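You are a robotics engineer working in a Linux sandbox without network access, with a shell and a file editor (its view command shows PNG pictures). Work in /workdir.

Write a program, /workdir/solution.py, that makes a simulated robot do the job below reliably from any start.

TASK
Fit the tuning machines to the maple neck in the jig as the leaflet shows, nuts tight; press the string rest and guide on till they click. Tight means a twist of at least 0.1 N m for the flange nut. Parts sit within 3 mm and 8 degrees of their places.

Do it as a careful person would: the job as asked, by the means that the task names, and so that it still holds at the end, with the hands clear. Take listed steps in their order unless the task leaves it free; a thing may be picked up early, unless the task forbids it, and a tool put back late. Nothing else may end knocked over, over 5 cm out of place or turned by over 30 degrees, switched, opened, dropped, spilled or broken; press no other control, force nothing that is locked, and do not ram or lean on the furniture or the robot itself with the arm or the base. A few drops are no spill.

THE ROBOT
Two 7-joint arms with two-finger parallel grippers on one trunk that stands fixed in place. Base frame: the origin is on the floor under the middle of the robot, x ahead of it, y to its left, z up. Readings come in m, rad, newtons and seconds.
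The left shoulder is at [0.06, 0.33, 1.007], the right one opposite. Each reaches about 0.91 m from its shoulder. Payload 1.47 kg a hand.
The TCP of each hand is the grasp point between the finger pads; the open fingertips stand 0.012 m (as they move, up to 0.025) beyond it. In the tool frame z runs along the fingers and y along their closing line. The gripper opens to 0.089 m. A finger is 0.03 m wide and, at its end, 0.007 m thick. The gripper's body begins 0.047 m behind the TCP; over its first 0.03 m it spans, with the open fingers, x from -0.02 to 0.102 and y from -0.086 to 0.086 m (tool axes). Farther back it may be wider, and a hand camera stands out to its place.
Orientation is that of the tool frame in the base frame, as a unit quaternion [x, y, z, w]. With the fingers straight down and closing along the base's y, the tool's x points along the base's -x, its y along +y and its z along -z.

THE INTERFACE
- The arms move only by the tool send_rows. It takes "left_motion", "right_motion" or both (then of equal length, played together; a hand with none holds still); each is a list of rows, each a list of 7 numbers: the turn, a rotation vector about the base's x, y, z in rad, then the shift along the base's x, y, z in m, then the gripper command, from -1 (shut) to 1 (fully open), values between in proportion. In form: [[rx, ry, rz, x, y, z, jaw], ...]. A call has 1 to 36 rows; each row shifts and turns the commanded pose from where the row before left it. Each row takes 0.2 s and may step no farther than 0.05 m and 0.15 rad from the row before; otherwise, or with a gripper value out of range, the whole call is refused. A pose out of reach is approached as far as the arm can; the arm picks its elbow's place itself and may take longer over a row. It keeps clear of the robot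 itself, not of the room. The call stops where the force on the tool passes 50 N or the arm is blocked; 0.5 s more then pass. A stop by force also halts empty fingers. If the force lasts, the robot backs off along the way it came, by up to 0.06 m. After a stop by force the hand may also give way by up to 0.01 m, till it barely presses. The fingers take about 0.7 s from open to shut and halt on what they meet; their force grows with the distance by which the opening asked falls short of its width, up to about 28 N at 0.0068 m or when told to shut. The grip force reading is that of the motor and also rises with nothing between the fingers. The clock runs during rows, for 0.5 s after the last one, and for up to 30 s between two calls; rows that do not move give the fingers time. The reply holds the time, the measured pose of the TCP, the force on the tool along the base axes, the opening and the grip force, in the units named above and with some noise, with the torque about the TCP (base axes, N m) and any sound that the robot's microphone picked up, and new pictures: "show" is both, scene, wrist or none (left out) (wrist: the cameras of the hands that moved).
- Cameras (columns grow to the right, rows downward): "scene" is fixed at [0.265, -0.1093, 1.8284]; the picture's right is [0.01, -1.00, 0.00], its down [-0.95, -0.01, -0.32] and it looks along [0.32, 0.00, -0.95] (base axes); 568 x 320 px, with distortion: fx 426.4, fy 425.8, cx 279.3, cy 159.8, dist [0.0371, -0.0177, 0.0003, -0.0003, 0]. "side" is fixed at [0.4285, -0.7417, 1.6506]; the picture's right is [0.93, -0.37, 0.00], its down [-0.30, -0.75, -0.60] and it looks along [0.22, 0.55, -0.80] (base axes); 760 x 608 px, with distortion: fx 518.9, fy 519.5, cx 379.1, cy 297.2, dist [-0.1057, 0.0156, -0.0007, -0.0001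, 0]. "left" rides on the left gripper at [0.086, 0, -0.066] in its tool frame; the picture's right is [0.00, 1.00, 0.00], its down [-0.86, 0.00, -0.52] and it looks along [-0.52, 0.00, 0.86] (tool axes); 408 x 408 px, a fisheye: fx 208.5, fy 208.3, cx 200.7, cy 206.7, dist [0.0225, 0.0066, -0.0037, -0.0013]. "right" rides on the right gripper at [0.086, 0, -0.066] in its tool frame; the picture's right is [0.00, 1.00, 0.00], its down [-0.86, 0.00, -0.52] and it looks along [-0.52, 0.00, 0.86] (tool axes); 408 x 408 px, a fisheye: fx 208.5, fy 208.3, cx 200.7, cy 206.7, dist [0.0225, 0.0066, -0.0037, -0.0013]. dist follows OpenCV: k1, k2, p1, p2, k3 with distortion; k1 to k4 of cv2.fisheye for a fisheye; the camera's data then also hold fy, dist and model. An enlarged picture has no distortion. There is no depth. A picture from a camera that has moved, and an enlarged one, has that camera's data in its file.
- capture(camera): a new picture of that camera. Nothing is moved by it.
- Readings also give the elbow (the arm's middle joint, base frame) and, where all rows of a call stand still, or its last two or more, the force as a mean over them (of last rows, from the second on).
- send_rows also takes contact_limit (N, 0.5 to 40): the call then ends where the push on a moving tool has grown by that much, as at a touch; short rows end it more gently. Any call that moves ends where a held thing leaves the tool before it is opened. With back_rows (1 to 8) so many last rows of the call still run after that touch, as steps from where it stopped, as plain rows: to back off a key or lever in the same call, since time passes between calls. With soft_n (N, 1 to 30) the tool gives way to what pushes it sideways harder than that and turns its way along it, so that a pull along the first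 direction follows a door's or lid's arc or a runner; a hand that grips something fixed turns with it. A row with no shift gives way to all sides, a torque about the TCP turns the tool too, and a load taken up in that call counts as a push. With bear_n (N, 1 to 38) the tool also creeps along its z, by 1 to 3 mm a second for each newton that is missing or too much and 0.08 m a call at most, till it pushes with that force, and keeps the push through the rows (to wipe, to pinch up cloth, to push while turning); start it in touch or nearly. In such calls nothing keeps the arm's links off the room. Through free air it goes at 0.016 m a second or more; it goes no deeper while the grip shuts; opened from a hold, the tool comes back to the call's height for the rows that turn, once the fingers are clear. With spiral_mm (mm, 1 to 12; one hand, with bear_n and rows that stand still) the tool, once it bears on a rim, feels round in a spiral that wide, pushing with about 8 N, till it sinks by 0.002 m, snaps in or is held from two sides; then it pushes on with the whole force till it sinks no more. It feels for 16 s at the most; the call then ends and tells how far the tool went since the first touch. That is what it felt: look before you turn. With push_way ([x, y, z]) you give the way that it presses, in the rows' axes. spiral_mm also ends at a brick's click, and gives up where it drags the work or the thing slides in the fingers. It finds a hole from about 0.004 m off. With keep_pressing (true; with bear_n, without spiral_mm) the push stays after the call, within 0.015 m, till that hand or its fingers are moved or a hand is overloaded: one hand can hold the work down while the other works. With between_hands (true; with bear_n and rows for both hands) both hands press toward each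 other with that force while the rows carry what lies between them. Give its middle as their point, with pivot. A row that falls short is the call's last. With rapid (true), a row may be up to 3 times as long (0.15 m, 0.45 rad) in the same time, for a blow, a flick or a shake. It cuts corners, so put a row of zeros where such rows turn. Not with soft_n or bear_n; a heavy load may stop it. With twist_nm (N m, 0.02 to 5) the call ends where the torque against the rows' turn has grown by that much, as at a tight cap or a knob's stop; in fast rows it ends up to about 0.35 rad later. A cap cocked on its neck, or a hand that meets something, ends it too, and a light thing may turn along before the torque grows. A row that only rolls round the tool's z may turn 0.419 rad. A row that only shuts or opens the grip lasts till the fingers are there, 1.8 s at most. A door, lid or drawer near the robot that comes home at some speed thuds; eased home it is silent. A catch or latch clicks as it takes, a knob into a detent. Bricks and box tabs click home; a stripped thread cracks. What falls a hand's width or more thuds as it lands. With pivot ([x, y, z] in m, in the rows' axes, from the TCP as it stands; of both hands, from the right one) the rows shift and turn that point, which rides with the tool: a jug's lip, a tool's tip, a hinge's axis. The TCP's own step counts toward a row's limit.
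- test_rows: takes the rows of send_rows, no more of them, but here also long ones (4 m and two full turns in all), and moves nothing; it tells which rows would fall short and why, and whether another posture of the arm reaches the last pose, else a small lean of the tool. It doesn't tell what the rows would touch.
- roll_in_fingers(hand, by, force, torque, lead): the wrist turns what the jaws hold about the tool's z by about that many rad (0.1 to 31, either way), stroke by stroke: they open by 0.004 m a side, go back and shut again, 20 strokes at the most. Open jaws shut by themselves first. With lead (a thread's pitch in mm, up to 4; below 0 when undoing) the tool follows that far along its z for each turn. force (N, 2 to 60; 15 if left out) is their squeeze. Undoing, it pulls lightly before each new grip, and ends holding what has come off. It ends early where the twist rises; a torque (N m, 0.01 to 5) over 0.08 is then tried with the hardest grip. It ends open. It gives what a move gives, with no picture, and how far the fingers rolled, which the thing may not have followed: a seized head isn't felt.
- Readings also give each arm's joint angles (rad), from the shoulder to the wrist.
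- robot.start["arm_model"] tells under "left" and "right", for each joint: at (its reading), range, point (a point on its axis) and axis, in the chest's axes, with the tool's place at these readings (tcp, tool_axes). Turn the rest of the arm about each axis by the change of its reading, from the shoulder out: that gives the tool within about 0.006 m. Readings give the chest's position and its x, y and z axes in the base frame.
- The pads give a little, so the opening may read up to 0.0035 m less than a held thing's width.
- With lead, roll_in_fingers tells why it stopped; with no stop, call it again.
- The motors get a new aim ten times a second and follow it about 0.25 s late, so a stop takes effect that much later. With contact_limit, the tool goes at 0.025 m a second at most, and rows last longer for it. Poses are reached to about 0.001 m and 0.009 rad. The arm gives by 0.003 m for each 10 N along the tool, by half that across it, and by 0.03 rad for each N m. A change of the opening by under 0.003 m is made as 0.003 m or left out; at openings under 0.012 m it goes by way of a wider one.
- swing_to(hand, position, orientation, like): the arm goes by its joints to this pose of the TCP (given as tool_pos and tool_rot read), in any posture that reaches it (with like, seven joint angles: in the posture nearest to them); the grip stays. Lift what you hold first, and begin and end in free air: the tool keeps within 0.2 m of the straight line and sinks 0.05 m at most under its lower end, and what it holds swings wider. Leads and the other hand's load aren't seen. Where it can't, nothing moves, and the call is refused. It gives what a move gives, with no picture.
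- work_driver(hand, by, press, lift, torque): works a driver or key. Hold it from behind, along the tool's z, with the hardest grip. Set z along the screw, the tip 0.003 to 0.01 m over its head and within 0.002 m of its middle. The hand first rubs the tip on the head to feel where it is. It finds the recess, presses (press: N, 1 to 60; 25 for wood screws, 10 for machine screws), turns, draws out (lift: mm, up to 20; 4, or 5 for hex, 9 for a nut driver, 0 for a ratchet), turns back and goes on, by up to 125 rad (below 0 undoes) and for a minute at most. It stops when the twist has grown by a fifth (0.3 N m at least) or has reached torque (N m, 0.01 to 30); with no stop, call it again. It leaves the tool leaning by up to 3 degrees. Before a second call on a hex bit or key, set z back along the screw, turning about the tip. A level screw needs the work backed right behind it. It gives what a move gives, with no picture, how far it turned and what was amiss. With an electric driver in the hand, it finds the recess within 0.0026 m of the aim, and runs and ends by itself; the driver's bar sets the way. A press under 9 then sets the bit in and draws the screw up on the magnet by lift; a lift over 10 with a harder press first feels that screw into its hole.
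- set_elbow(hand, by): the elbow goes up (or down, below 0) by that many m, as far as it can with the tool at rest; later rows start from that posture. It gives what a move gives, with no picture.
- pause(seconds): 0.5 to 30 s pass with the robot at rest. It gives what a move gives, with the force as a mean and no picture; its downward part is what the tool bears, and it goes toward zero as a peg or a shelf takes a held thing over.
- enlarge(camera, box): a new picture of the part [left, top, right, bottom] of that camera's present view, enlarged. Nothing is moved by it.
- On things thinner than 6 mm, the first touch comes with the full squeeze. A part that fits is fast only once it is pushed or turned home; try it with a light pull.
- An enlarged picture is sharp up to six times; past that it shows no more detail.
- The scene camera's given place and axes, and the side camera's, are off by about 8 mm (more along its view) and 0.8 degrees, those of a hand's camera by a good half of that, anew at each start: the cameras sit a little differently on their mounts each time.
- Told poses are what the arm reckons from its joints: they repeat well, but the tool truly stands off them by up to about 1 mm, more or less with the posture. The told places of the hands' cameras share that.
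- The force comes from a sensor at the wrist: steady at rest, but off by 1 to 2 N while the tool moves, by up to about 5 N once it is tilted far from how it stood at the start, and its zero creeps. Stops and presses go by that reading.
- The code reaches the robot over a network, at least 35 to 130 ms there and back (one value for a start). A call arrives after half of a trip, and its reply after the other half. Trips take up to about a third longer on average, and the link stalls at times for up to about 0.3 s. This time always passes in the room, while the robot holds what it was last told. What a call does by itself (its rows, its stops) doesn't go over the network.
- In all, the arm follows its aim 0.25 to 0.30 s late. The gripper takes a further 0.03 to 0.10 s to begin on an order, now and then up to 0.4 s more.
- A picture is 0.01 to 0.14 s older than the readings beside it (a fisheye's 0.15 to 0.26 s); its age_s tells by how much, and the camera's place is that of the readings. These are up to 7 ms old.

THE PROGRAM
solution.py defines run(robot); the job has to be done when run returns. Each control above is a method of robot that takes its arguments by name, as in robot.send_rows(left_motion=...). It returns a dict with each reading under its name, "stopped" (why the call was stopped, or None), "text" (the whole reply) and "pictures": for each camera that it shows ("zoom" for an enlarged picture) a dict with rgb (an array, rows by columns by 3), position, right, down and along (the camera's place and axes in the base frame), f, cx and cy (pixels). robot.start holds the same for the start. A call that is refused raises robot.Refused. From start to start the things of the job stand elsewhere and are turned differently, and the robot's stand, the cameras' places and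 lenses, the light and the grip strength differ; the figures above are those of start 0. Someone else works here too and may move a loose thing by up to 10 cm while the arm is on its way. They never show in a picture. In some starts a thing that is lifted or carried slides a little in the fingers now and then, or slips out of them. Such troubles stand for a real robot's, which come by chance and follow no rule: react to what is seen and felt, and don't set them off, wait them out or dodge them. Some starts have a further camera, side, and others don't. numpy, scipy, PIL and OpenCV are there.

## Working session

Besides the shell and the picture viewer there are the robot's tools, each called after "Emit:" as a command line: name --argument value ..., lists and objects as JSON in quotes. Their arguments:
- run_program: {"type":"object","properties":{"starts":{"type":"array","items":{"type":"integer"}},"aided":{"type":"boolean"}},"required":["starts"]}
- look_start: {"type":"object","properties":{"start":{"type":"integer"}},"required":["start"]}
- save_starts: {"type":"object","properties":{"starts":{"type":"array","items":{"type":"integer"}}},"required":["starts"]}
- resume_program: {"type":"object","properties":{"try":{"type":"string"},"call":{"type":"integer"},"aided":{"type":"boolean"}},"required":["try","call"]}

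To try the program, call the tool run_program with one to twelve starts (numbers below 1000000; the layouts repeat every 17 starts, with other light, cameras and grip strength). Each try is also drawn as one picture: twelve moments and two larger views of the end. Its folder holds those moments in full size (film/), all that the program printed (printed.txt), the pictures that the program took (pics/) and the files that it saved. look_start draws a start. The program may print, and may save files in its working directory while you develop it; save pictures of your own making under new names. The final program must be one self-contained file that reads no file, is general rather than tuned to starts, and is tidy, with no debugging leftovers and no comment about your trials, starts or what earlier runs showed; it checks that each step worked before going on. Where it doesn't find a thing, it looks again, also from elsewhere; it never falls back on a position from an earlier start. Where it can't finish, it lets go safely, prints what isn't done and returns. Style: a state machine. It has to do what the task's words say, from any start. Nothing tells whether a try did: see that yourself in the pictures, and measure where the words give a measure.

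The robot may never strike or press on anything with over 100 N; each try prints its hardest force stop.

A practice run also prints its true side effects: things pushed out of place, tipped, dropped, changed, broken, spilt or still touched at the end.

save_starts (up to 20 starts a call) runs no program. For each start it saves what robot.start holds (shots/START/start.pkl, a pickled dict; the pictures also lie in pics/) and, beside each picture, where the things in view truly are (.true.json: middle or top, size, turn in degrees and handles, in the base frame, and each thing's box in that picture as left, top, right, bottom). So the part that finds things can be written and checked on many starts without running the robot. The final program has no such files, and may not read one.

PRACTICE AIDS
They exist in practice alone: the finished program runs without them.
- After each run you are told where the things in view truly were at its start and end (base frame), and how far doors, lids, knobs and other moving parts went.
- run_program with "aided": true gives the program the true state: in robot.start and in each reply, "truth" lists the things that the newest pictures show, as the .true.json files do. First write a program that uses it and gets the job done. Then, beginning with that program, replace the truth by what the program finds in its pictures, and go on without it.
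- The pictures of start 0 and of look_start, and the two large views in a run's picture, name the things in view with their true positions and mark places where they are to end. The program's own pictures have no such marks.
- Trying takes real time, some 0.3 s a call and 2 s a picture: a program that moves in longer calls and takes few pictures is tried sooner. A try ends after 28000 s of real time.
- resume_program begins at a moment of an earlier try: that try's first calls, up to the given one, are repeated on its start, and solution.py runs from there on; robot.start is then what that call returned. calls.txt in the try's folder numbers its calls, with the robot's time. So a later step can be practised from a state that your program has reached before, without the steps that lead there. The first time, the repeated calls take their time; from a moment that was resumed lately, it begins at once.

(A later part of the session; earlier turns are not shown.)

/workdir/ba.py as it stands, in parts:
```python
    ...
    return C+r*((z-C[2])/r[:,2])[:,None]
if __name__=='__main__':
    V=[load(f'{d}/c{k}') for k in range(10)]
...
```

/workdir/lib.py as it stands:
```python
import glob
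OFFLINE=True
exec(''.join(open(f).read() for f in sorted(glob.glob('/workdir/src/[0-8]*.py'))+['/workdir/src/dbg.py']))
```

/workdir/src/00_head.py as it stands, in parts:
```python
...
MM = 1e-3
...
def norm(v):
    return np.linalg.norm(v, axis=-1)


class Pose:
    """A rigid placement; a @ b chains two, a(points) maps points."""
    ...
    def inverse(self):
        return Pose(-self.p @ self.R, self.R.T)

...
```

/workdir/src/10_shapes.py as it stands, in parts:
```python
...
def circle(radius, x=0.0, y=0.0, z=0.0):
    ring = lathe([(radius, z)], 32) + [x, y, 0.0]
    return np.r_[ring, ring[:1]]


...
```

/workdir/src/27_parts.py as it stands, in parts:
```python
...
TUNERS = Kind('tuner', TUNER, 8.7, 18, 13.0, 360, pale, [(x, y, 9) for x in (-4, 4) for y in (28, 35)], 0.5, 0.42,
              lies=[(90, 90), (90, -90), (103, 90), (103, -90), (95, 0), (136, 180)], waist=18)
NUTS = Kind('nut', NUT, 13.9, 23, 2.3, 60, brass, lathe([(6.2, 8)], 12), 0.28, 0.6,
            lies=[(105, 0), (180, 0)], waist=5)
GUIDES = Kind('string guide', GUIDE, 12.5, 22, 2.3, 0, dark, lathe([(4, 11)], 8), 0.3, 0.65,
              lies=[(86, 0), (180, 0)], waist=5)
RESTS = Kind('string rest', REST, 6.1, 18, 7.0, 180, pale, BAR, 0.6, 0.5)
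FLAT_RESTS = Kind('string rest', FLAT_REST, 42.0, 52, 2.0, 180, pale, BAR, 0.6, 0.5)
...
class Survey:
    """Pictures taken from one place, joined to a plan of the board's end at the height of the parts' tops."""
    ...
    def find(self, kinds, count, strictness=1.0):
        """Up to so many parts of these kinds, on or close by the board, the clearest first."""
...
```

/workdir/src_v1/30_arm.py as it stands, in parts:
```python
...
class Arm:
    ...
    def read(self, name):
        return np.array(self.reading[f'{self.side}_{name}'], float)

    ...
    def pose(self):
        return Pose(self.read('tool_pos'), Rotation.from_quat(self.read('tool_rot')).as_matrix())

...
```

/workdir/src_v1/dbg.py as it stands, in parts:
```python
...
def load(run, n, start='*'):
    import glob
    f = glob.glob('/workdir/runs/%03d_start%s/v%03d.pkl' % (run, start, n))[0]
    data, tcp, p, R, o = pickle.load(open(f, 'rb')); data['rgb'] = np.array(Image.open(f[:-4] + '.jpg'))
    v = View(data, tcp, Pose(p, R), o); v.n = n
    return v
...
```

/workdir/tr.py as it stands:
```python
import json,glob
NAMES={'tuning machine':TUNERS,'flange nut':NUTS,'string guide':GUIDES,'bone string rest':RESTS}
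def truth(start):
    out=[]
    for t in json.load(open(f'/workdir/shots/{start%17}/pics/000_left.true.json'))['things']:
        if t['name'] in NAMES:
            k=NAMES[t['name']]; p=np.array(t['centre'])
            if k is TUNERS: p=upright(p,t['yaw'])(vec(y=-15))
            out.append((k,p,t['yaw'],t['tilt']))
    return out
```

```bash
cd /workdir; ls runs/034_start69 | grep -v '^[vos][0-9]' ; for s in 69 76 77; do echo == $s; cat runs/034_start$s/printed.txt | tail -12; done; echo; grep -v -e 'STATE' -e 'survey' -e 'nests' runs/034_start68/log.txt | cut -c1-170 | head -150
```

```text
calls.txt
film
film.png
log.txt
pics
printed.txt
solution.py
truth.txt
== 69
 208 c119 v37 TROUBLE the tuner has shifted in the fingers
 676 c368 v107 TROUBLE what the left hand held has slipped out
1646 c793 v132 TROUBLE the string rest does not click in this way up
1650 c795 v132 ELBOW [0.1001, 0.4119, 1.29]
1654 c797 v132 ELBOW [0.065, 0.4139, 1.2919]
1710 c828 v137 TROUBLE the left arm was stopped on its way: stopped in row 3 (left hand): 
1723 c836 v137 TROUBLE the left arm was stopped on its way: stopped in row 3 (left hand): 
1726 c838 v137 ELBOW [0.067, 0.421, 1.2898]
1728 c843 v141 TROUBLE no string rest is to be seen
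1813 c884 v147 TROUBLE the left arm was stopped on its way: stopped in row 8 (left hand): 
Not done: fit_rest: the left arm was stopped on its way: stopped in row 8 (left hand): the arm was blocked; the commanded pose is now the measured one
== 76
 119 c62 v20 TROUBLE something is in the way of the left hand
 280 c154 v49 TROUBLE what the left hand held has slipped out
 380 c209 v69 TROUBLE no tuner is to be seen
 380 c213 v73 TROUBLE no tuner is to be seen
 380 c217 v77 TROUBLE no tuner is to be seen
Not done: fit_tuner: no tuner is to be seen
== 77
 306 c168 v59 TROUBLE no tuner is to be seen
 306 c172 v63 TROUBLE no tuner is to be seen
 306 c176 v67 TROUBLE no tuner is to be seen
 306 c180 v71 TROUBLE no tuner is to be seen
 306 c184 v75 TROUBLE no tuner is to be seen
Not done: fit_tuner: no tuner is to be seen

  49 c25 v9 calibrated left [-0.2, -1.1, -4.2] miss 0.12 n 6 <[585.8, -40.1, 784.2] yaw 0.0 tilt 0.0> error 4.21
  88 c42 v15 calibrated right [-3.4, -1.3, 7.8] miss 0.13 n 6 <[586.7, -40.1, 784.9] yaw -0.0 tilt 0.0> error -7.88
  98 c49 v20 inspect tuner  0.75 0.55 <[72.3, 278.6, 0.0] yaw -86.8 tilt 0.0>
  98 c49 v20 fetch tuner effort 4.44
 107 c53 v20 take tuner width 8.70 winding -0.99 lean 24.00 miss [-0.3, 0.2, 0.1]
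 115 c57 v21 held tuner 0.59 <[0.1, 0.1, 0.0] yaw -1.7 tilt 0.0> width 8.70
 118 c60 v22 down [0.5, -0.2, 4.8] [-0.8, -0.3, 0.4]
 125 c61 v22 spiral [-0.0, 1.4, -1.4] [-0.1, -0.5, 0.8] : it sank and bears again, or is held from
 129 c65 v23 seated 0:0.70/0.8/-0.1 2:0.25/0.3/2.2 4:0.26/2.2/-1.0 1:0.27/3.7/0.7 3:0.25/3.4/1.9 5:0.68/4.2/-0.2
 139 c72 v28 inspect tuner  0.76 0.61 <[72.6, 346.4, 0.0] yaw -98.0 tilt 0.0>
 139 c72 v28 fetch tuner effort 4.46
 148 c76 v28 take tuner width 8.70 winding -7.67 lean 24.00 miss [-0.4, 0.2, -0.1]
 156 c80 v29 held tuner 0.61 <[0.1, -0.3, 0.0] yaw -1.4 tilt 0.0> width 8.70
 165 c86 v30 down [0.0, -0.0, -0.9] [-1.0, 0.3, 1.2]
 171 c90 v31 seated 0:0.67/1.0/0.2 2:0.64/0.2/0.1 4:0.27/2.8/-0.3 1:0.31/3.8/0.2 3:0.39/1.6/-0.7 5:0.33/1.5/-0.4
 180 c97 v36 inspect tuner  0.72 0.57 <[2.6, 326.3, 0.0] yaw -80.8 tilt 0.0>
 180 c97 v36 fetch tuner effort 3.15
 188 c101 v36 take tuner width 8.70 winding 12.53 lean 16.00 miss [0.1, -0.2, -0.2]
 196 c105 v37 held tuner 0.54 <[0.3, -0.3, 0.0] yaw 0.1 tilt 0.0> width 8.70
 200 c108 v38 down [-0.2, -0.5, -1.0] [-0.7, 0.4, 1.6]
 205 c112 v39 seated 0:0.70/0.8/0.4 2:0.68/0.2/0.0 4:0.65/0.5/-0.5 1:0.27/4.4/0.4 3:0.31/3.9/0.2 5:0.26/3.7/3.3
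 215 c119 v44 inspect tuner  0.77 0.55 <[10.5, 279.2, 0.0] yaw 144.1 tilt 0.0>
 215 c119 v44 fetch tuner effort 4.62
 227 c125 v44 take tuner width 8.70 winding -8.63 lean 24.00 miss [-0.1, 0.0, 0.2]
 235 c129 v45 held tuner 0.51 <[-0.1, 0.1, 0.0] yaw 0.3 tilt 0.0> width 8.70
 241 c133 v46 down [0.1, 0.1, -0.8] [-0.8, 0.0, 2.1]
 247 c137 v47 seated 0:0.56/0.8/-0.1 2:0.60/0.5/0.4 4:0.69/1.2/0.2 1:0.62/0.5/0.6 3:0.33/3.6/-0.1 5:0.35/2.5/-0.5
 257 c144 v52 inspect tuner  0.65 0.52 <[0.5, 425.3, 0.0] yaw -166.4 tilt 0.0>
 257 c144 v52 fetch tuner effort 3.40
 266 c148 v52 take tuner width 8.70 winding 27.71 lean 16.00 miss [-0.1, 0.1, 0.3]
 275 c152 v53 held tuner 0.55 <[-0.0, 0.1, 0.0] yaw 0.3 tilt 0.0> width 8.70
 284 c158 v54 down [-0.1, -0.2, -0.8] [-0.3, 0.0, 2.0]
 290 c162 v55 seated 0:0.62/0.5/0.1 2:0.63/0.1/0.4 4:0.70/0.5/0.5 1:0.59/0.2/0.3 3:0.68/0.7/0.2 5:0.35/3.1/-0.9
 300 c169 v60 inspect tuner  0.71 0.53 <[72.9, 414.4, 0.0] yaw -84.1 tilt 0.0>
 300 c169 v60 fetch tuner effort 3.02
 311 c173 v60 take tuner width 8.70 winding 100.42 lean 8.00 miss [0.0, 0.3, -0.1]
 322 c177 v61 held tuner 0.58 <[-0.2, 0.2, 0.0] yaw 0.3 tilt 0.0> width 8.70
 326 c180 v62 down [-0.0, 0.1, -0.6] [-0.3, -0.1, 2.4]
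 332 c184 v63 seated 0:0.61/0.6/0.0 2:0.63/0.1/0.4 4:0.73/0.5/0.3 1:0.61/0.2/0.5 3:0.69/0.7/0.3 5:0.59/0.2/0.1
 335 c186 v64 neck 0.81 <[-0.8, -0.2, -0.8] yaw 0.0 tilt 0.3>
 348 c192 v65 neck width 47.70 [-0.0, -0.3, -0.3] 0.17
 356 c196 v66 track 0.88 <[0.2, 0.1, 71.4] yaw -0.1 tilt 0.2> [-0.1, -0.2, -0.1] [-0.4, -0.9, -4.8] -90.00
 363 c201 v67 track 0.85 <[0.3, 0.3, 67.1] yaw -0.1 tilt 0.3> [0.2, 0.2, -0.1] [-0.4, -0.8, -4.8] -90.00
 365 c203 v68 track 0.83 <[0.2, 0.3, 64.1] yaw -0.1 tilt 0.0> [-0.0, 0.0, -0.1] [-0.3, -0.7, -5.0] -90.00
 367 c205 v69 track 0.87 <[-0.3, -0.2, 56.1] yaw -0.1 tilt 0.0> [0.0, -0.0, -0.1] [-0.5, -0.7, -4.4] -90.00
 369 c207 v70 track 0.90 <[-0.2, 0.1, 48.1] yaw -0.1 tilt 0.1> [-0.0, -0.1, -0.1] [-0.2, -0.6, -4.6] -90.00
 374 c209 v70 neck down False [0.8, -0.4, -0.7] vs pick 14.80 [-0.4, -0.9, -3.3]
 386 c214 v70 fretboard at -470 [0.5, -0.1, 0.3]
 395 c217 v70 fretboard at -150 [-0.1, 0.6, 0.6]
 408 c226 v75 inspect nut  0.89 0.81 <[-111.1, 366.6, 0.0] yaw 18.9 tilt 0.0>
 408 c226 v75 fetch nut effort 6.37
 416 c230 v75 take nut width 14.10 winding 0.80 lean 24.00 miss [-0.0, -0.4, -0.1]
 426 c235 v76 held nut 0.88 <[-0.0, -0.2, 0.0] yaw -0.3 tilt 0.0> width 14.10
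 426 c235 v76 post 0.97 <[-1.1, 0.3, 0.0] yaw 15.0 tilt 0.0>
 434 c239 v76 down [0.4, -0.1, -0.9] [0.3, -0.2, 0.3]
 447 c248 v81 inspect nut  0.85 0.82 <[-98.0, 409.2, 0.0] yaw 21.2 tilt 0.0>
 447 c248 v81 fetch nut effort 4.56
 456 c252 v81 take nut width 14.10 winding -1.93 lean 24.00 miss [0.1, -0.4, 0.3]
 464 c257 v82 held nut 0.86 <[0.0, -0.3, 0.0] yaw -0.3 tilt 0.0> width 14.10
 464 c257 v82 post 0.51 <[-0.2, 1.0, 0.0] yaw 15.0 tilt 0.0>
 468 c259 v82 down [0.5, -0.8, -0.9] [-0.8, -1.0, 0.5]
 481 c268 v87 inspect nut  0.88 0.82 <[-52.0, 429.2, 0.0] yaw 29.9 tilt 0.0>
 481 c268 v87 fetch nut effort 3.89
 491 c272 v87 take nut width 14.10 winding 63.91 lean 16.00 miss [0.3, -0.7, 0.2]
 498 c276 v88 held nut 0.88 <[0.1, -0.2, 0.0] yaw 0.4 tilt 0.0> width 14.10
 498 c276 v88 post 0.66 <[0.5, -0.5, 0.0] yaw -45.0 tilt 0.0>
 508 c281 v88 down [-0.1, -0.1, -0.8] [-0.4, 0.1, 0.3]
 520 c290 v93 inspect nut  0.85 0.83 <[-51.9, 337.5, 0.0] yaw 3.9 tilt 0.0>
 520 c290 v93 fetch nut effort 3.32
 528 c294 v93 take nut width 14.10 winding -12.51 lean 16.00 miss [0.4, -0.0, 0.0]
 536 c298 v94 held nut 0.85 <[-0.3, -0.1, 0.0] yaw -0.4 tilt 0.0> width 14.10
 536 c298 v94 post 0.66 <[0.7, -0.2, 0.0] yaw 30.0 tilt 0.0>
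 546 c303 v94 down [-0.4, -0.2, -0.9] [-0.5, -0.3, 0.4]
 558 c312 v99 inspect nut  0.85 0.82 <[-52.2, 383.4, 0.0] yaw 47.1 tilt 0.0>
 558 c312 v99 fetch nut effort 3.35
 567 c316 v99 take nut width 14.10 winding 25.93 lean 16.00 miss [0.3, 0.2, 0.3]
 574 c320 v100 held nut 0.86 <[0.1, -0.3, 0.0] yaw -0.4 tilt 0.0> width 14.10
 574 c320 v100 post 0.64 <[0.9, -0.4, 0.0] yaw 30.0 tilt 0.0>
 580 c323 v100 down [0.4, -0.2, -0.7] [-0.8, -0.2, 0.2]
 592 c332 v105 inspect nut  0.87 0.84 <[-78.2, 292.6, 0.0] yaw 21.6 tilt 0.0>
 592 c332 v105 fetch nut effort 2.33
 601 c336 v105 take nut width 14.10 winding 10.20 lean 8.00 miss [0.2, 0.0, 0.4]
 608 c340 v106 held nut 0.76 <[-0.4, 0.0, 0.0] yaw 0.0 tilt 0.0> width 14.10
 608 c340 v106 post 0.69 <[1.5, -0.1, 0.0] yaw 30.0 tilt 0.0>
 614 c343 v106 down [-0.4, -0.2, -1.0] [-0.2, -0.4, -0.1]
 625 c349 v107 nut on post 0 right 10 0.85 <[0.3, 0.5, 6.0] yaw 15.1 tilt 0.0>
 909 c500 v107 finish 2171.59 width 14.10 14.40 [6.7, 9.1, 11.1, 12.0, 11.2, 18.2]
 918 c505 v108 nut on post 2 right 18 0.84 <[0.3, 0.6, 6.0] yaw 15.5 tilt 0.0>
1211 c657 v108 finish 2173.86 width 14.10 14.40 [9.9, 8.8, 10.8, 11.8, 15.8, 15.8, 16.8]
1219 c662 v109 nut on post 4 right 24 0.86 <[0.7, 0.7, 6.0] yaw 15.1 tilt 0.0>
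1492 c811 v109 finish 2167.89 width 14.10 14.10 [13.2, 12.2, 12.3, 18.3]
1500 c816 v110 nut on post 1 right 0 0.83 <[0.3, 0.3, 6.0] yaw 30.0 tilt 0.0>
1617 c863 v110 finish 2173.46 width 14.10 14.40 [7.0, 8.0, 6.0, 10.0, 11.9, 12.9, 17.9]
1628 c868 v111 nut on post 3 right 0 0.82 <[0.1, 0.2, 6.0] yaw 30.9 tilt 0.0>
1733 c911 v111 finish 2170.21 width 14.10 14.10 [4.0, 6.0, 10.0, 8.0, 14.0, 17.0]
1744 c916 v112 nut on post 5 right 10 0.82 <[0.1, 0.8, 6.0] yaw 30.1 tilt 0.0>
2029 c1067 v112 finish 2170.97 width 14.10 14.40 [10.5, 9.3, 10.2, 13.1, 14.8, 17.9]
2043 c1076 v117 inspect string rest flat 0.88 0.81 <[-134.5, 312.0, 0.0] yaw 140.8 tilt 0.0>
2043 c1076 v117 fetch string rest effort 1.18
2054 c1081 v117 take string rest width 42.00 winding 69.38 lean 0.00 miss [0.1, 0.0, -0.1]
2073 c1091 v117 handover 6.00 [0.4, 0.2, 0.5]
2088 c1099 v118 held string rest 0.69 <[0.3, 0.3, 0.0] yaw 0.3 tilt 0.0> width 6.00
2088 c1099 v118 slot 0.78 <[-0.1, 0.8, 0.0] yaw 0.0 tilt 0.0>
2092 c1101 v118 fretboard 4.85
2100 c1105 v118 peck 3.90 [-0.5, 0.2, 1.0] [-0.8, -0.9, 0.8]
2101 c1106 v118 press 10 [718.6, -137.4, 838.9] [-1.3, -1.1, 9.0]
2103 c1107 v118 heard snap
2103 c1107 v118 press 18 [718.0, -137.5, 837.6] [-3.6, -1.4, 17.1]
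2117 c1116 v123 inspect string guide  0.62 0.85 <[-69.8, 250.9, 0.0] yaw 0.0 tilt 0.0>
2117 c1116 v123 fetch string guide effort 6.20
2128 c1120 v123 take string guide width 12.30 winding 7.37 lean 28.00 miss [0.1, -0.0, 0.4]
2136 c1125 v124 held string guide 0.97 <[0.3, -0.2, 0.0] yaw 0.0 tilt 0.0> width 12.30
2136 c1125 v124 pin 0.00 <[-0.4, 1.1, 0.0] yaw -60.0 tilt 0.0>
2139 c1127 v124 down [0.3, 0.4, 6.6] [0.5, 0.2, 1.2]
2146 c1128 v124 spiral [-0.9, -2.4, -1.2] [0.2, 0.2, 1.3] : it sank and bears again, or is held from
2165 c1137 v124 touch [0.3, -0.0, 1.3]
2166 c1138 v124 press 10 [719.4, -105.0, 836.6] [-2.2, -1.5, 10.5]
2168 c1139 v124 heard snap
2168 c1139 v124 press 18 [719.0, -105.3, 835.4] [-3.5, -1.4, 16.7]
```

View /workdir/start0/pics/000_side.png

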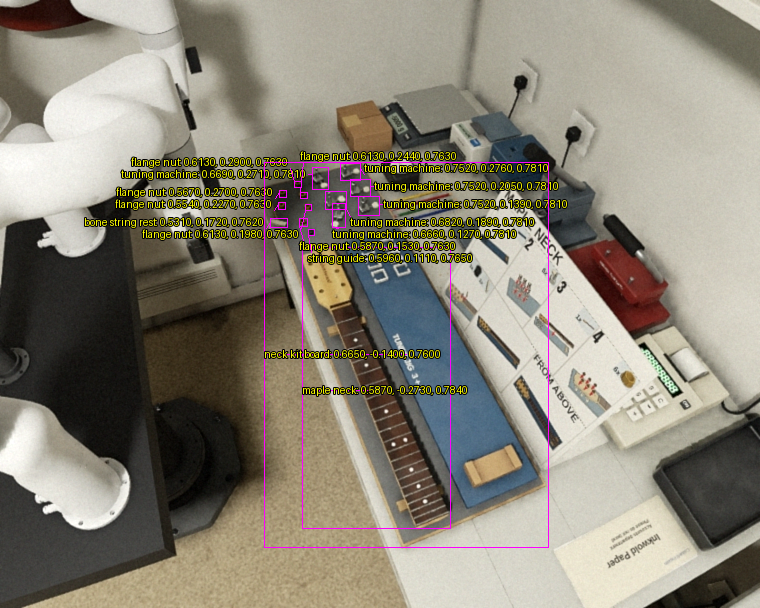

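```bash
cd /workdir; for s in 69 74 75 76 80; do echo == $s; grep -B4 -A4 -e TROUBLE runs/034_start$s/log.txt | grep -v -e STATE -e nests | cut -c1-190 | head -40; done
```

```text
== 69
 188 c109 v36 inspect tuner  0.71 0.59 <[30.0, 354.1, 0.0] yaw 87.4 tilt 0.0>
 188 c109 v36 fetch tuner effort 0.91
 198 c114 v36 take tuner width 8.80 winding -67.54 lean 0.00 miss [0.5, -0.1, 0.2]
 208 c119 v37 held tuner 0.32 <[-0.8, -0.9, 0.0] yaw 0.9 tilt 0.0> width 8.80
 208 c119 v37 TROUBLE the tuner has shifted in the fingers
 216 c122 v37 put down tuner <[100.0, 245.0, 0.0] yaw 149.9 tilt 0.0> [-0.2, 0.1, 5.8]
 223 c129 v41 survey [4, 6, 0, 1, 3]
 230 c131 v42 inspect tuner  0.69 0.59 <[100.4, 244.8, 0.0] yaw 148.9 tilt 0.0>
--
 663 c362 v107 inspect nut  0.73 0.88 <[-121.7, 321.0, 0.0] yaw 56.1 tilt 0.0>
 663 c362 v107 fetch nut effort 2.66
 671 c366 v107 take nut width 14.00 winding -5.95 lean 0.00 miss [0.4, 0.1, 0.3]
 676 c368 v107 stopped stopped in row 8 (left hand): the held thing left the tool; the commanded pose is now the measured one
 676 c368 v107 TROUBLE what the left hand held has slipped out
 678 c373 v111 survey [0, 2, 0, 1, 2]
 684 c375 v112 inspect nut  0.62 0.81 <[-38.5, 200.2, 0.0] yaw 50.4 tilt 0.0>
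 684 c375 v112 fetch nut effort 1.54
--
1593 c768 v132 press 18 [522.1, -138.1, 838.8] [-0.7, -0.8, 17.0]
1595 c769 v132 press 26 [522.1, -138.2, 838.8] [-0.8, -0.5, 24.2]
1620 c781 v132 handback 42.00
1642 c791 v132 put down string rest <[-40.0, 225.0, 0.0] yaw -15.1 tilt 0.0> [0.3, -0.5, 1.2]
1646 c793 v132 TROUBLE the string rest does not click in this way up
1650 c795 v132 ELBOW [0.1001, 0.4119, 1.29]
1654 c797 v132 ELBOW [0.065, 0.4139, 1.2919]
1655 c802 v136 survey [0, 0, 0, 1, 1]
--
1662 c804 v137 fetch string rest effort 1.20
1679 c812 v137 take string rest width 42.00 winding 109.29 lean 0.00 miss [0.3, -0.3, 0.3]
1700 c823 v137 handover 6.00 [-0.4, 1.0, 0.4]
1710 c828 v137 stopped stopped in row 3 (left hand): the arm was blocked; the commanded pose is now the measured one
1710 c828 v137 TROUBLE the left arm was stopped on its way: stopped in row 3 (left hand): the arm was blocked; the commanded pose is now the measured one
1714 c831 v137 put down string rest <[-40.0, 225.0, 0.0] yaw 44.9 tilt 0.0> [2.2, -4.1, 81.1]
1715 c832 v137 heard thud
1723 c836 v137 stopped stopped in row 3 (left hand): the arm was blocked (forearm on something outside); the commanded pose is now the measured one
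1723 c836 v137 TROUBLE the left arm was stopped on its way: stopped in row 3 (left hand): the arm was blocked (forearm on something outside); the commanded pose is now the measured one
1726 c838 v137 ELBOW [0.067, 0.421, 1.2898]
1728 c843 v141 survey [0, 0, 0, 0, 2]
1728 c843 v141 TROUBLE no string rest is to be seen
1728 c847 v145 survey [0, 0, 0, 1, 2]
== 74
 258 c146 v52 inspect tuner  0.69 0.54 <[103.9, 220.1, 0.0] yaw -79.7 tilt 0.0>
 258 c146 v52 fetch tuner effort 1.76
 272 c152 v52 take tuner width 8.80 winding 93.03 lean 0.00 miss [-0.3, -0.4, -0.3]
 283 c155 v52 blocked [0.1, 0.0, 5.8] [-0.1, 0.0, 0.7]
 283 c155 v52 TROUBLE something is in the way of the left hand
 291 c158 v52 put down tuner <[100.0, 245.0, 0.0] yaw -164.9 tilt 0.0> [-0.2, -0.2, 11.2]
 297 c165 v56 survey [2, 6, 1, 0, 3]
 304 c167 v57 inspect tuner  0.68 0.50 <[100.5, 244.5, 0.0] yaw -171.2 tilt 0.0>
== 75
 221 c123 v39 held tuner 0.45 <[-0.1, -0.1, 0.0] yaw 1.2 tilt 0.0> width 8.80
 229 c129 v40 down [0.1, 0.1, 8.7] [0.3, 0.6, 0.6]
 247 c130 v40 spiral [-0.4, -1.6, 5.5] [-0.8, 1.3, 8.5] 
 248 c131 v40 TROUBLE the tuner does not go into its nest
 257 c134 v40 put down tuner <[60.0, 265.0, 0.0] yaw 150.1 tilt 0.0> [0.9, 0.2, 4.1]
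 263 c141 v44 survey [4, 6, 0, 1, 1]
 269 c143 v45 inspect tuner  0.75 0.56 <[56.2, 266.5, 0.0] yaw 154.3 tilt 0.0>
--
1486 c730 v126 put down string rest <[40.0, 245.0, 0.0] yaw 45.1 tilt 0.0> [-0.5, 0.0, 0.1]
1498 c736 v127 inspect string rest flat 1.00 0.61 <[39.3, 245.3, 0.0] yaw 44.1 tilt 0.0>
1498 c736 v127 fetch string rest effort 0.22
1507 c740 v127 take string rest width 0.00 winding 5.36 lean 0.00 miss [-0.1, 0.4, 0.6]
1508 c741 v127 TROUBLE the string rest is not between the fingers
1515 c748 v131 survey [0, 0, 0, 1, 2]
1523 c750 v132 inspect string rest flat 0.86 0.66 <[39.3, 245.1, 0.0] yaw 44.8 tilt 0.0>
1523 c750 v132 fetch string rest effort 0.26
1532 c754 v132 take string rest width 42.00 winding -22.83 lean 0.00 miss [0.2, 0.5, 0.0]
1535 c756 v132 heard thud
1535 c756 v132 stopped stopped in row 7 (left hand): the held thing left the tool; the commanded pose is now the measured one
1535 c756 v132 TROUBLE what the left hand held has slipped out
1538 c761 v136 survey [0, 0, 0, 1, 1]
1545 c763 v137 inspect string rest flat 0.92 0.86 <[13.8, 231.4, 0.0] yaw 66.1 tilt 0.0>
1545 c763 v137 fetch string rest effort 0.68
--
1612 c797 v138 press 18 [622.3, -137.7, 836.2] [0.4, -0.9, 17.1]
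1614 c798 v138 press 26 [622.2, -137.7, 836.1] [-0.7, -1.3, 25.3]
1636 c809 v138 handback 42.00
1656 c815 v138 put down string rest <[-20.0, 245.0, 0.0] yaw -14.9 tilt 0.0> [0.8, 1.5, 0.8]
1659 c817 v138 TROUBLE the string rest does not click in this way up
1666 c824 v142 survey [0, 0, 0, 1, 1]
1672 c826 v143 inspect string rest flat 0.83 0.90 <[-18.8, 247.8, 0.0] yaw 165.5 tilt 0.0>
1672 c826 v143 fetch string rest effort 1.04
== 76
 101 c54 v20 inspect tuner  0.73 0.60 <[2.0, 394.7, 0.0] yaw -94.0 tilt 0.0>
 101 c54 v20 fetch tuner effort 1.80
 110 c58 v20 take tuner width 8.70 winding -15.42 lean 8.00 miss [0.2, 0.1, -0.4]
 119 c62 v20 blocked [-0.1, -0.2, 14.8] [0.1, -0.3, 0.8]
 119 c62 v20 TROUBLE something is in the way of the left hand
 127 c66 v20 put down tuner <[-0.0, 385.0, 0.0] yaw -75.0 tilt 0.0> [-0.2, -0.0, 21.4]
 133 c73 v24 survey [6, 6, 0, 1, 3]
 139 c75 v25 inspect tuner  0.74 0.53 <[-9.3, 385.8, 0.0] yaw -80.9 tilt 0.0>
--
 260 c144 v49 inspect tuner  0.67 0.51 <[99.9, 350.6, 0.0] yaw 63.9 tilt 0.0>
 260 c144 v49 fetch tuner effort 1.19
 276 c152 v49 take tuner width 8.70 winding 65.10 lean 0.00 miss [0.8, -0.0, 0.1]
 280 c154 v49 stopped stopped in row 5 (left hand): the held thing left the tool; the commanded pose is now the measured one
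 280 c154 v49 TROUBLE what the left hand held has slipped out
 283 c159 v53 survey [2, 6, 0, 1, 1]
 289 c161 v54 inspect tuner  0.72 0.44 <[93.8, 424.4, 0.0] yaw 125.6 tilt 0.0>
 289 c161 v54 fetch tuner effort 1.71
--
 376 c204 v65 seated 0:0.55/0.4/-0.1 2:0.55/0.2/0.2 1:0.60/0.1/-0.1 4:0.55/0.3/0.7 3:0.60/0.5/-0.4 5:0.29/3.2/2.5
 380 c209 v69 survey [0, 6, 0, 1, 1]
 380 c209 v69 TROUBLE no tuner is to be seen
 380 c213 v73 survey [0, 6, 0, 1, 1]
 380 c213 v73 TROUBLE no tuner is to be seen
 380 c217 v77 survey [0, 6, 0, 1, 2]
 380 c217 v77 TROUBLE no tuner is to be seen
== 80
 483 c263 v80 survey [0, 5, 0, 1, 2]
 488 c265 v81 inspect nut  0.84 0.85 <[-38.9, 294.0, 0.0] yaw 17.4 tilt 0.0>
 488 c265 v81 fetch nut effort 1.54
 496 c269 v81 take nut width 0.00 winding 4.35 lean 0.00 miss [0.4, 0.2, -0.2]
 498 c270 v81 TROUBLE the nut is not between the fingers
 502 c276 v85 survey [0, 5, 0, 1, 2]
 508 c278 v86 inspect nut  0.87 0.88 <[17.1, 297.4, 0.0] yaw 19.7 tilt 0.0>
 508 c278 v86 fetch nut effort 1.54
--
1530 c749 v125 press 18 [571.4, -87.9, 838.0] [-3.5, -0.1, 18.1]
1532 c750 v125 press 26 [571.3, -87.9, 837.7] [-1.4, 0.2, 24.9]
1561 c764 v125 handback 42.00
1583 c773 v125 put down string rest <[-60.0, 225.0, 0.0] yaw -30.0 tilt 0.0> [0.1, -0.2, -0.2]
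1587 c775 v125 TROUBLE the string rest does not click in this way up
1594 c782 v129 survey [0, 0, 0, 0, 2]
1594 c782 v129 TROUBLE no string rest is to be seen
1594 c786 v133 survey [0, 0, 0, 1, 2]
1606 c788 v134 inspect string rest flat 0.91 0.96 <[-59.9, 225.1, 0.0] yaw 149.3 tilt 0.0>
1606 c788 v134 fetch string rest effort 0.82
```

```bash
cd /workdir; cat e19.py; cat runs/036_start1/printed.txt | cut -c1-260 | head -60; cat t3.py; sed -n 150,158p runs/034_start76/calls.txt | cut -c1-300
```

```text
def run(robot):
    robot = _Robot(robot)
    job = Job(robot)
    job.find_work(); job.calibrate_left(); job.calibrate_right()
    L, R = job.left, job.right
    def J(t, a=None):
        a = a or L
        log('J', t, np.degrees(a.read('joint angles')).round().astype(int).tolist(), (a.read('elbow') * 1e3).round().astype(int).tolist())
    def swing(a, goal):
        h = heading(goal.p - a.shoulder) * (-1 if a is L else 1)
        t0 = _CLOCK[0]
        a.reading = robot.swing_to(hand=a.side, position=goal.p.tolist(), orientation=Rotation.from_matrix(goal.R).as_quat().tolist(), like=np.radians([h, -15, 0, 125, 0, 70, 0]).tolist())
        a.aim = goal
        J('swing %.1f s miss %s' % (_CLOCK[0] - t0, ((a.pose.p - goal.p) * 1e3).round(1)), a)
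    job.park(R); job.park(L); J('park')
    park = L.aim
    for x, y in ((0.33, 0.1), (0.33, 0.3), (0.45, 0.33), (0.58, 0.33)):
        p = np.array([x, y, 0.86])
        for ws in ((0, -60, -90, -120, -150, 0), (90, 150, 0)):
            out = []
            for w in ws:
                L.send(L.path(L.aim, Pose(p, pointing(L.facing(p) + w))), hold=2)
                j = np.degrees(L.read('joint angles')).round().astype(int)
                out.append('%d: j1 %d j3 %d y %d' % (w, j[0], j[2], L.read('elbow')[1] * 1e3))
                if L.read('elbow')[1] > 0.4: break
            log(x, y, ' | '.join(out))
            swing(L, park)
    print(L.reading['text'][:600])
    L.send([], hold=3); log('after', (L.pose.p - park.p) * 1e3)
    rp = R.aim
    R.go(Pose([0.5, -0.05, 0.9], pointing(90))); J('r', R); swing(R, rp)
    # steep pitch
    for x, y, w in ((0.45, 0.2, 0), (0.55, 0.2, 0), (0.45, 0.2, -40), (0.62, 0.25, 0)):
        p = np.array([x, y, 0.87])
        L.go(Pose(p, pointing(L.facing(p) + w)))
        for a in (35, 68):
            L.go(Pose(p, pointing(L.facing(p) + w, a))); J('pitch %s %s %s %d' % (x, y, w, a))
        L.go(Pose(p, pointing(L.facing(p) + w))); J('up')
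        swing(L, park)
 134 c72 v15 ELBOW [-0.033, 0.4251, 1.2731]
clock: 193.2
left_tool_pos: [0.4274, 0.2073, 0.9911]
left_tool_rot: [0.987, -0.158, 0.003, 0.0]
left_force: [-0.2, -0.3, 0.2]
left_wrist_torque: [0.05, -0.04, 0.0]
left_width: 0.0
left_gripper_force: 22.7
left_joint angles: [0.309, -0.295, 0.012, 2.274, 0.003, 1.157, 0.0]
left_elbow: [0.026, 0.34, 1.3031]
right_tool_pos: [0.4197, -0.3692, 1.0247]
right_tool_rot: [1.0, 0.004, 0.002, -0.001]
right_force: [0.2, 0.2, -0.5]
right_wrist_torque: [-0.03, 0.04, -0.01]
right_width: 0.0
right_gripper_force: 22.6
right_joint angles: [0.044, -0.401, -0.131, 2.265, -0.051, 1.272, -0.068]
right_elbow: [-0.00
exec(open('lib.py').read()); exec(open('tr.py').read())
for k in (TUNERS,NUTS,RESTS,GUIDES): k.least=0.15
for st in (34, 35, 36, 37, 38, 40, 41, 42, 43, 46, 49, 50):
    V=[load(32,n,st) for n in range(16,20)]
    p,R,_=pickle.load(open(f'runs/032_start{st}/board.pkl','rb')); b=Pose(p,R)
    t0=time.time()
    S=Survey(V,b,vec(-165,185,0),vec(330,305,0)); T=truth(st); out=''
    for k,n in ((TUNERS,6),(NUTS,6),(RESTS,1),(GUIDES,1)):
        F=S.find(k,n); free=S.free.copy(); F+=S.find(k,2); S.free=free; s=''
        for f in F[max(0,n-2):]:
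            d=min(norm((f.pose.p-t[1])[:2]) for t in T if t[0] is k)*1e3
            s+=(' %.2f/%.2f'%(f.merit,support(V,k.shape,f.pose)))+('(%.0f)'%d if d<8 else 'X')
        out+=' |'+s
    print(st,out)
150 273.4 s send_rows
151 275.2 s send_rows
152 276.4 s send_rows
153 278.2 s send_rows
154 279.8 s send_rows
155 282.6 s send_rows
156 282.7 s enlarge
157 282.8 s enlarge
158 282.9 s enlarge
```

```bash
cd /workdir; ls runs/034_start68/s*.pkl | head -5; ls runs/033_start51 | grep -v '^[vo][0-9]' | head; cat > t7.py <<'EOF'
exec(open('lib.py').read()); exec(open('tr.py').read())
import sys
def board_of(run, st):
    fs = sorted(glob.glob(f'runs/{run:03d}_start{st}/s0*.pkl'))
    if not fs:
        p,R,_=pickle.load(open(f'runs/{run:03d}_start{st}/board.pkl','rb')); return Pose(p,R)
    for f in fs:
        name,d=pickle.load(open(f,'rb'))
        if d['board'][0]=='P': return Pose(d['board'][1],d['board'][2])
if __name__=='__main__':
  for run,sts in ((32,(34, 35, 36, 37, 38, 40, 41, 42, 43, 46, 49, 50)),(34,(68,69,71,72,74,75,76,77,78,80,81,83))):
    for st in sts:
        V=[load(run,n,st) for n in range(16,20)]
        b=board_of(run,st)
        t0=time.time()
        S=Survey(V,b); T=truth(st); out=''
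        for ks,n in (([TUNERS],6),([NUTS],6),([RESTS,FLAT_RESTS],1),([GUIDES],1)):
            F=S.find(ks,n,0.4); free=S.free.copy(); F+=S.find(ks,2,0.4); S.free=free; s=''
            for f in F[max(0,n-2):]:
                d=min(norm((f.pose.p-t[1])[:2]) for t in T if t[0] is ks[0])*1e3
                s+=(' %.2f'%(f.merit))+('(%.0f)'%d if d<8 else 'X')
            out+=' |'+s
        print(st,'%.1f'%(time.time()-t0),out)
EOF
python3 t7.py
```

```text
runs/034_start68/s0000.pkl
runs/034_start68/s0009.pkl
runs/034_start68/s0025.pkl
runs/034_start68/s0042.pkl
runs/034_start68/s0063.pkl
calls.txt
film
film.png
log.txt
pics
printed.txt
s0000.pkl
s0009.pkl
s0025.pkl
s0042.pkl
34 7.6  | 0.73(1) 0.66(1) 0.24X 0.23X | 0.83(1) 0.82(1) 0.12X | 0.86(1) 0.63X 0.55X | 0.70(1) 0.29X 0.22X
35 7.9  | 0.68(1) 0.68(1) 0.30X 0.28X | 0.72(1) 0.37(4) | 0.80(3) 0.62X 0.59X | 0.71(1) 0.29X 0.28X
36 7.8  | 0.72(1) 0.70(1) 0.29X 0.26X | 0.78(1) 0.76(1) 0.12X | 0.91(0) 0.57X 0.50X | 0.70(1) 0.25X 0.25X
37 8.3  | 0.68(1) 0.60(1) 0.26(1) 0.25X | 0.79(1) 0.72(1) | 0.92(1) 0.62X 0.56X | 0.48(1) 0.23X 0.22X
38 6.9  | 0.72(0) 0.71(0) 0.43(4) 0.28X | 0.78(1) 0.71(1) | 0.87(1) 0.61X 0.60X | 0.77(3) 0.25X 0.16X
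40 7.2  | 0.69(1) 0.65(0) 0.26(1) 0.23X | 0.77(0) 0.35(8) 0.15X 0.13X | 0.90(0) 0.49X 0.48X | 0.75X 0.60(0) 0.52X
41 8.1  | 0.70(1) 0.66(0) 0.27(6) 0.26X | 0.76(0) 0.76(1) 0.12X | 0.89(1) 0.50X 0.50X | 0.69(1) 0.28X 0.19X
42 8.5  | 0.69(1) 0.60(1) 0.34(1) 0.27X | 0.76(1) 0.68(1) 0.11X | 0.77(1) 0.60X 0.46X | 0.62(1) 0.23X 0.21X
43 8.3  | 0.74(1) 0.63(0) 0.25X 0.23X | 0.79(1) 0.51(7) | 0.89(1) 0.45X 0.45X | 0.46X 0.41(1) 0.30X
46 8.1  | 0.71(1) 0.62(2) 0.28X 0.25X | 0.78(1) 0.44(7) 0.13X | 0.87(1) 0.59X 0.55X | 0.79(2) 0.32X 0.24X
49 8.0  | 0.72(1) 0.72(1) 0.27X 0.25X | 0.76(0) 0.74(6) | 0.82(1) 0.49X 0.47X | 0.65(0) 0.61X 0.25X
50 8.3  | 0.70(0) 0.69(1) 0.25X 0.23X | 0.79(0) 0.73(0) | 0.90(0) 0.45X 0.45X | 0.49X 0.24X 0.19X
68 8.9  | 0.69(1) 0.65(1) 0.29X 0.24X | 0.84(1) 0.83(1) | 0.89(1) 0.52X 0.45X | 0.69(1) 0.39X 0.32X
69 8.2  | 0.68(1) 0.64(1) 0.29X 0.29X | 0.74(1) 0.31(5) | 0.81(3) 0.62X 0.57X | 0.65(1) 0.24X 0.21X
71 8.6  | 0.70(0) 0.61(0) 0.27X 0.26X | 0.80(0) 0.76(1) | 0.91(1) 0.63X 0.48X | 0.59(0) 0.30X 0.24X
72 9.1  | 0.72(1) 0.72(1) 0.43(3) 0.28X | 0.78(1) 0.69(1) | 0.89(1) 0.60X 0.53X | 0.69(1) 0.22X 0.21X
74 7.7  | 0.71(2) 0.62(1) 0.25(5) 0.24X | 0.79(1) 0.36X 0.14X | 0.88(1) 0.47X 0.46X | 0.74(1) 0.53X 0.39X
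75 9.8  | 0.70(1) 0.65(0) 0.30X 0.28X | 0.75(0) 0.70(0) | 0.89(1) 0.52X 0.49X | 0.76(1) 0.22X 0.21X
76 10.0  | 0.69(2) 0.56(1) 0.32(4) 0.30X | 0.77(1) 0.71(1) | 0.77(1) 0.57X 0.55X | 0.64(2) 0.27X 0.23X
77 7.7  | 0.72(1) 0.63(0) 0.24X 0.24X | 0.76(1) 0.51(7) 0.14X 0.13X | 0.91(1) 0.60X 0.48X | 0.42(0) 0.42X 0.32X
78 8.0  | 0.69(1) 0.61(0) 0.33(1) 0.27X | 0.78(0) 0.76(0) | 0.87(1) 0.46X 0.44X | 0.37(1) 0.27X 0.26X
80 7.9  | 0.71(0) 0.66(1) 0.27X 0.26X | 0.79(0) 0.44(6) | 0.87(0) 0.48X 0.48X | 0.81(2) 0.32X 0.24X
81 8.3  | 0.69(1) 0.66(2) 0.43(5) 0.31X | 0.77(1) 0.76(5) | 0.89(1) 0.61X 0.58X | 0.75(1) 0.25X 0.17X
83 8.3  | 0.73(1) 0.72(2) 0.29X 0.24X | 0.79(0) 0.74(7) | 0.82(1) 0.46X 0.45X | 0.59(5) 0.49X 0.45X
```

```bash
cd /workdir; cat > t8.py <<'EOF'
exec(open('t7.py').read().split("if __name__")[0])
ims=[]
for run,st,n0 in ((32,50,16),(32,40,16),(32,43,16),(34,77,16),(34,77,56),(34,80,126)):
    V=[load(run,n,st) for n in range(n0,n0+4)]
    b=board_of(run,st); S=Survey(V,b)
    im=(np.clip(S.rgb/255,0,1)**0.7*255).astype(np.uint8).copy()
    out=[]
    for ks,n,c in (([TUNERS],6,(255,0,0)),([NUTS],6,(0,255,0)),([RESTS,FLAT_RESTS],1,(0,0,255)),([GUIDES],3,(255,0,255))):
        for f in S.find(ks,n):
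            u=S.frame.inverse()(f.pose.p)/MM
            cv2.circle(im,(int(u[1]),int(u[0])),12,c,1); out.append('%s %.2f'%(f.kind.name[-5:],f.merit))
    for t in truth(st):
        if t[0] is GUIDES:
            u=S.frame.inverse()(t[1])/MM; cv2.drawMarker(im,(int(u[1]),int(u[0])),(255,255,0),cv2.MARKER_CROSS,5,1); print('guide', b.inverse()(t[1])*1e3, t[3])
    print(st,n0,out)
    ims.append(cv2.resize(im[::-1,::-1],None,fx=1.5,fy=1.5))
Image.fromarray(np.vstack([np.hstack(ims[:3]),np.hstack(ims[3:])])).save('pics/a.png')
EOF
python3 t8.py
```

```text
guide [-14.2329 208.1284   6.    ] 0
50 16 ['tuner 0.75', 'tuner 0.74', 'tuner 0.72', 'tuner 0.71', 'tuner 0.70', 'tuner 0.69', 'nut 0.88', 'nut 0.85', 'nut 0.85', 'nut 0.80', 'nut 0.79', 'nut 0.73', ' rest 0.90', 'guide 0.49']
guide [ 37.4825 259.7195   5.7   ] 0
40 16 ['tuner 0.76', 'tuner 0.74', 'tuner 0.74', 'tuner 0.71', 'tuner 0.69', 'tuner 0.65', 'nut 0.84', 'nut 0.81', 'nut 0.78', 'nut 0.78', 'nut 0.77', 'nut 0.35', ' rest 0.90', 'guide 0.75', 'guide 0.74', 'guide 0.52']
guide [ 16.9247 206.3159   6.2   ] 0
43 16 ['tuner 0.77', 'tuner 0.76', 'tuner 0.76', 'tuner 0.75', 'tuner 0.74', 'tuner 0.63', 'nut 0.87', 'nut 0.81', 'nut 0.80', 'nut 0.80', 'nut 0.79', 'nut 0.51', ' rest 0.89', 'guide 0.46', 'guide 0.41']
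guide [ 16.6083 206.4409   5.9   ] 0
77 16 ['tuner 0.77', 'tuner 0.76', 'tuner 0.74', 'tuner 0.72', 'tuner 0.72', 'tuner 0.63', 'nut 0.87', 'nut 0.85', 'nut 0.83', 'nut 0.79', 'nut 0.76', 'nut 0.51', ' rest 0.91', 'guide 0.42', 'guide 0.42', 'guide 0.32']
guide [ 16.6083 206.4409   5.9   ] 0
77 56 ['tuner 0.64', 'nut 0.87', 'nut 0.86', 'nut 0.85', 'nut 0.78', 'nut 0.77', 'nut 0.54', ' rest 0.88', 'guide 0.52', 'guide 0.37', 'guide 0.31']
guide [ 39.1228 251.9139   5.8   ] 0
80 126 [' rest 0.91', 'guide 0.81', 'guide 0.47']
```

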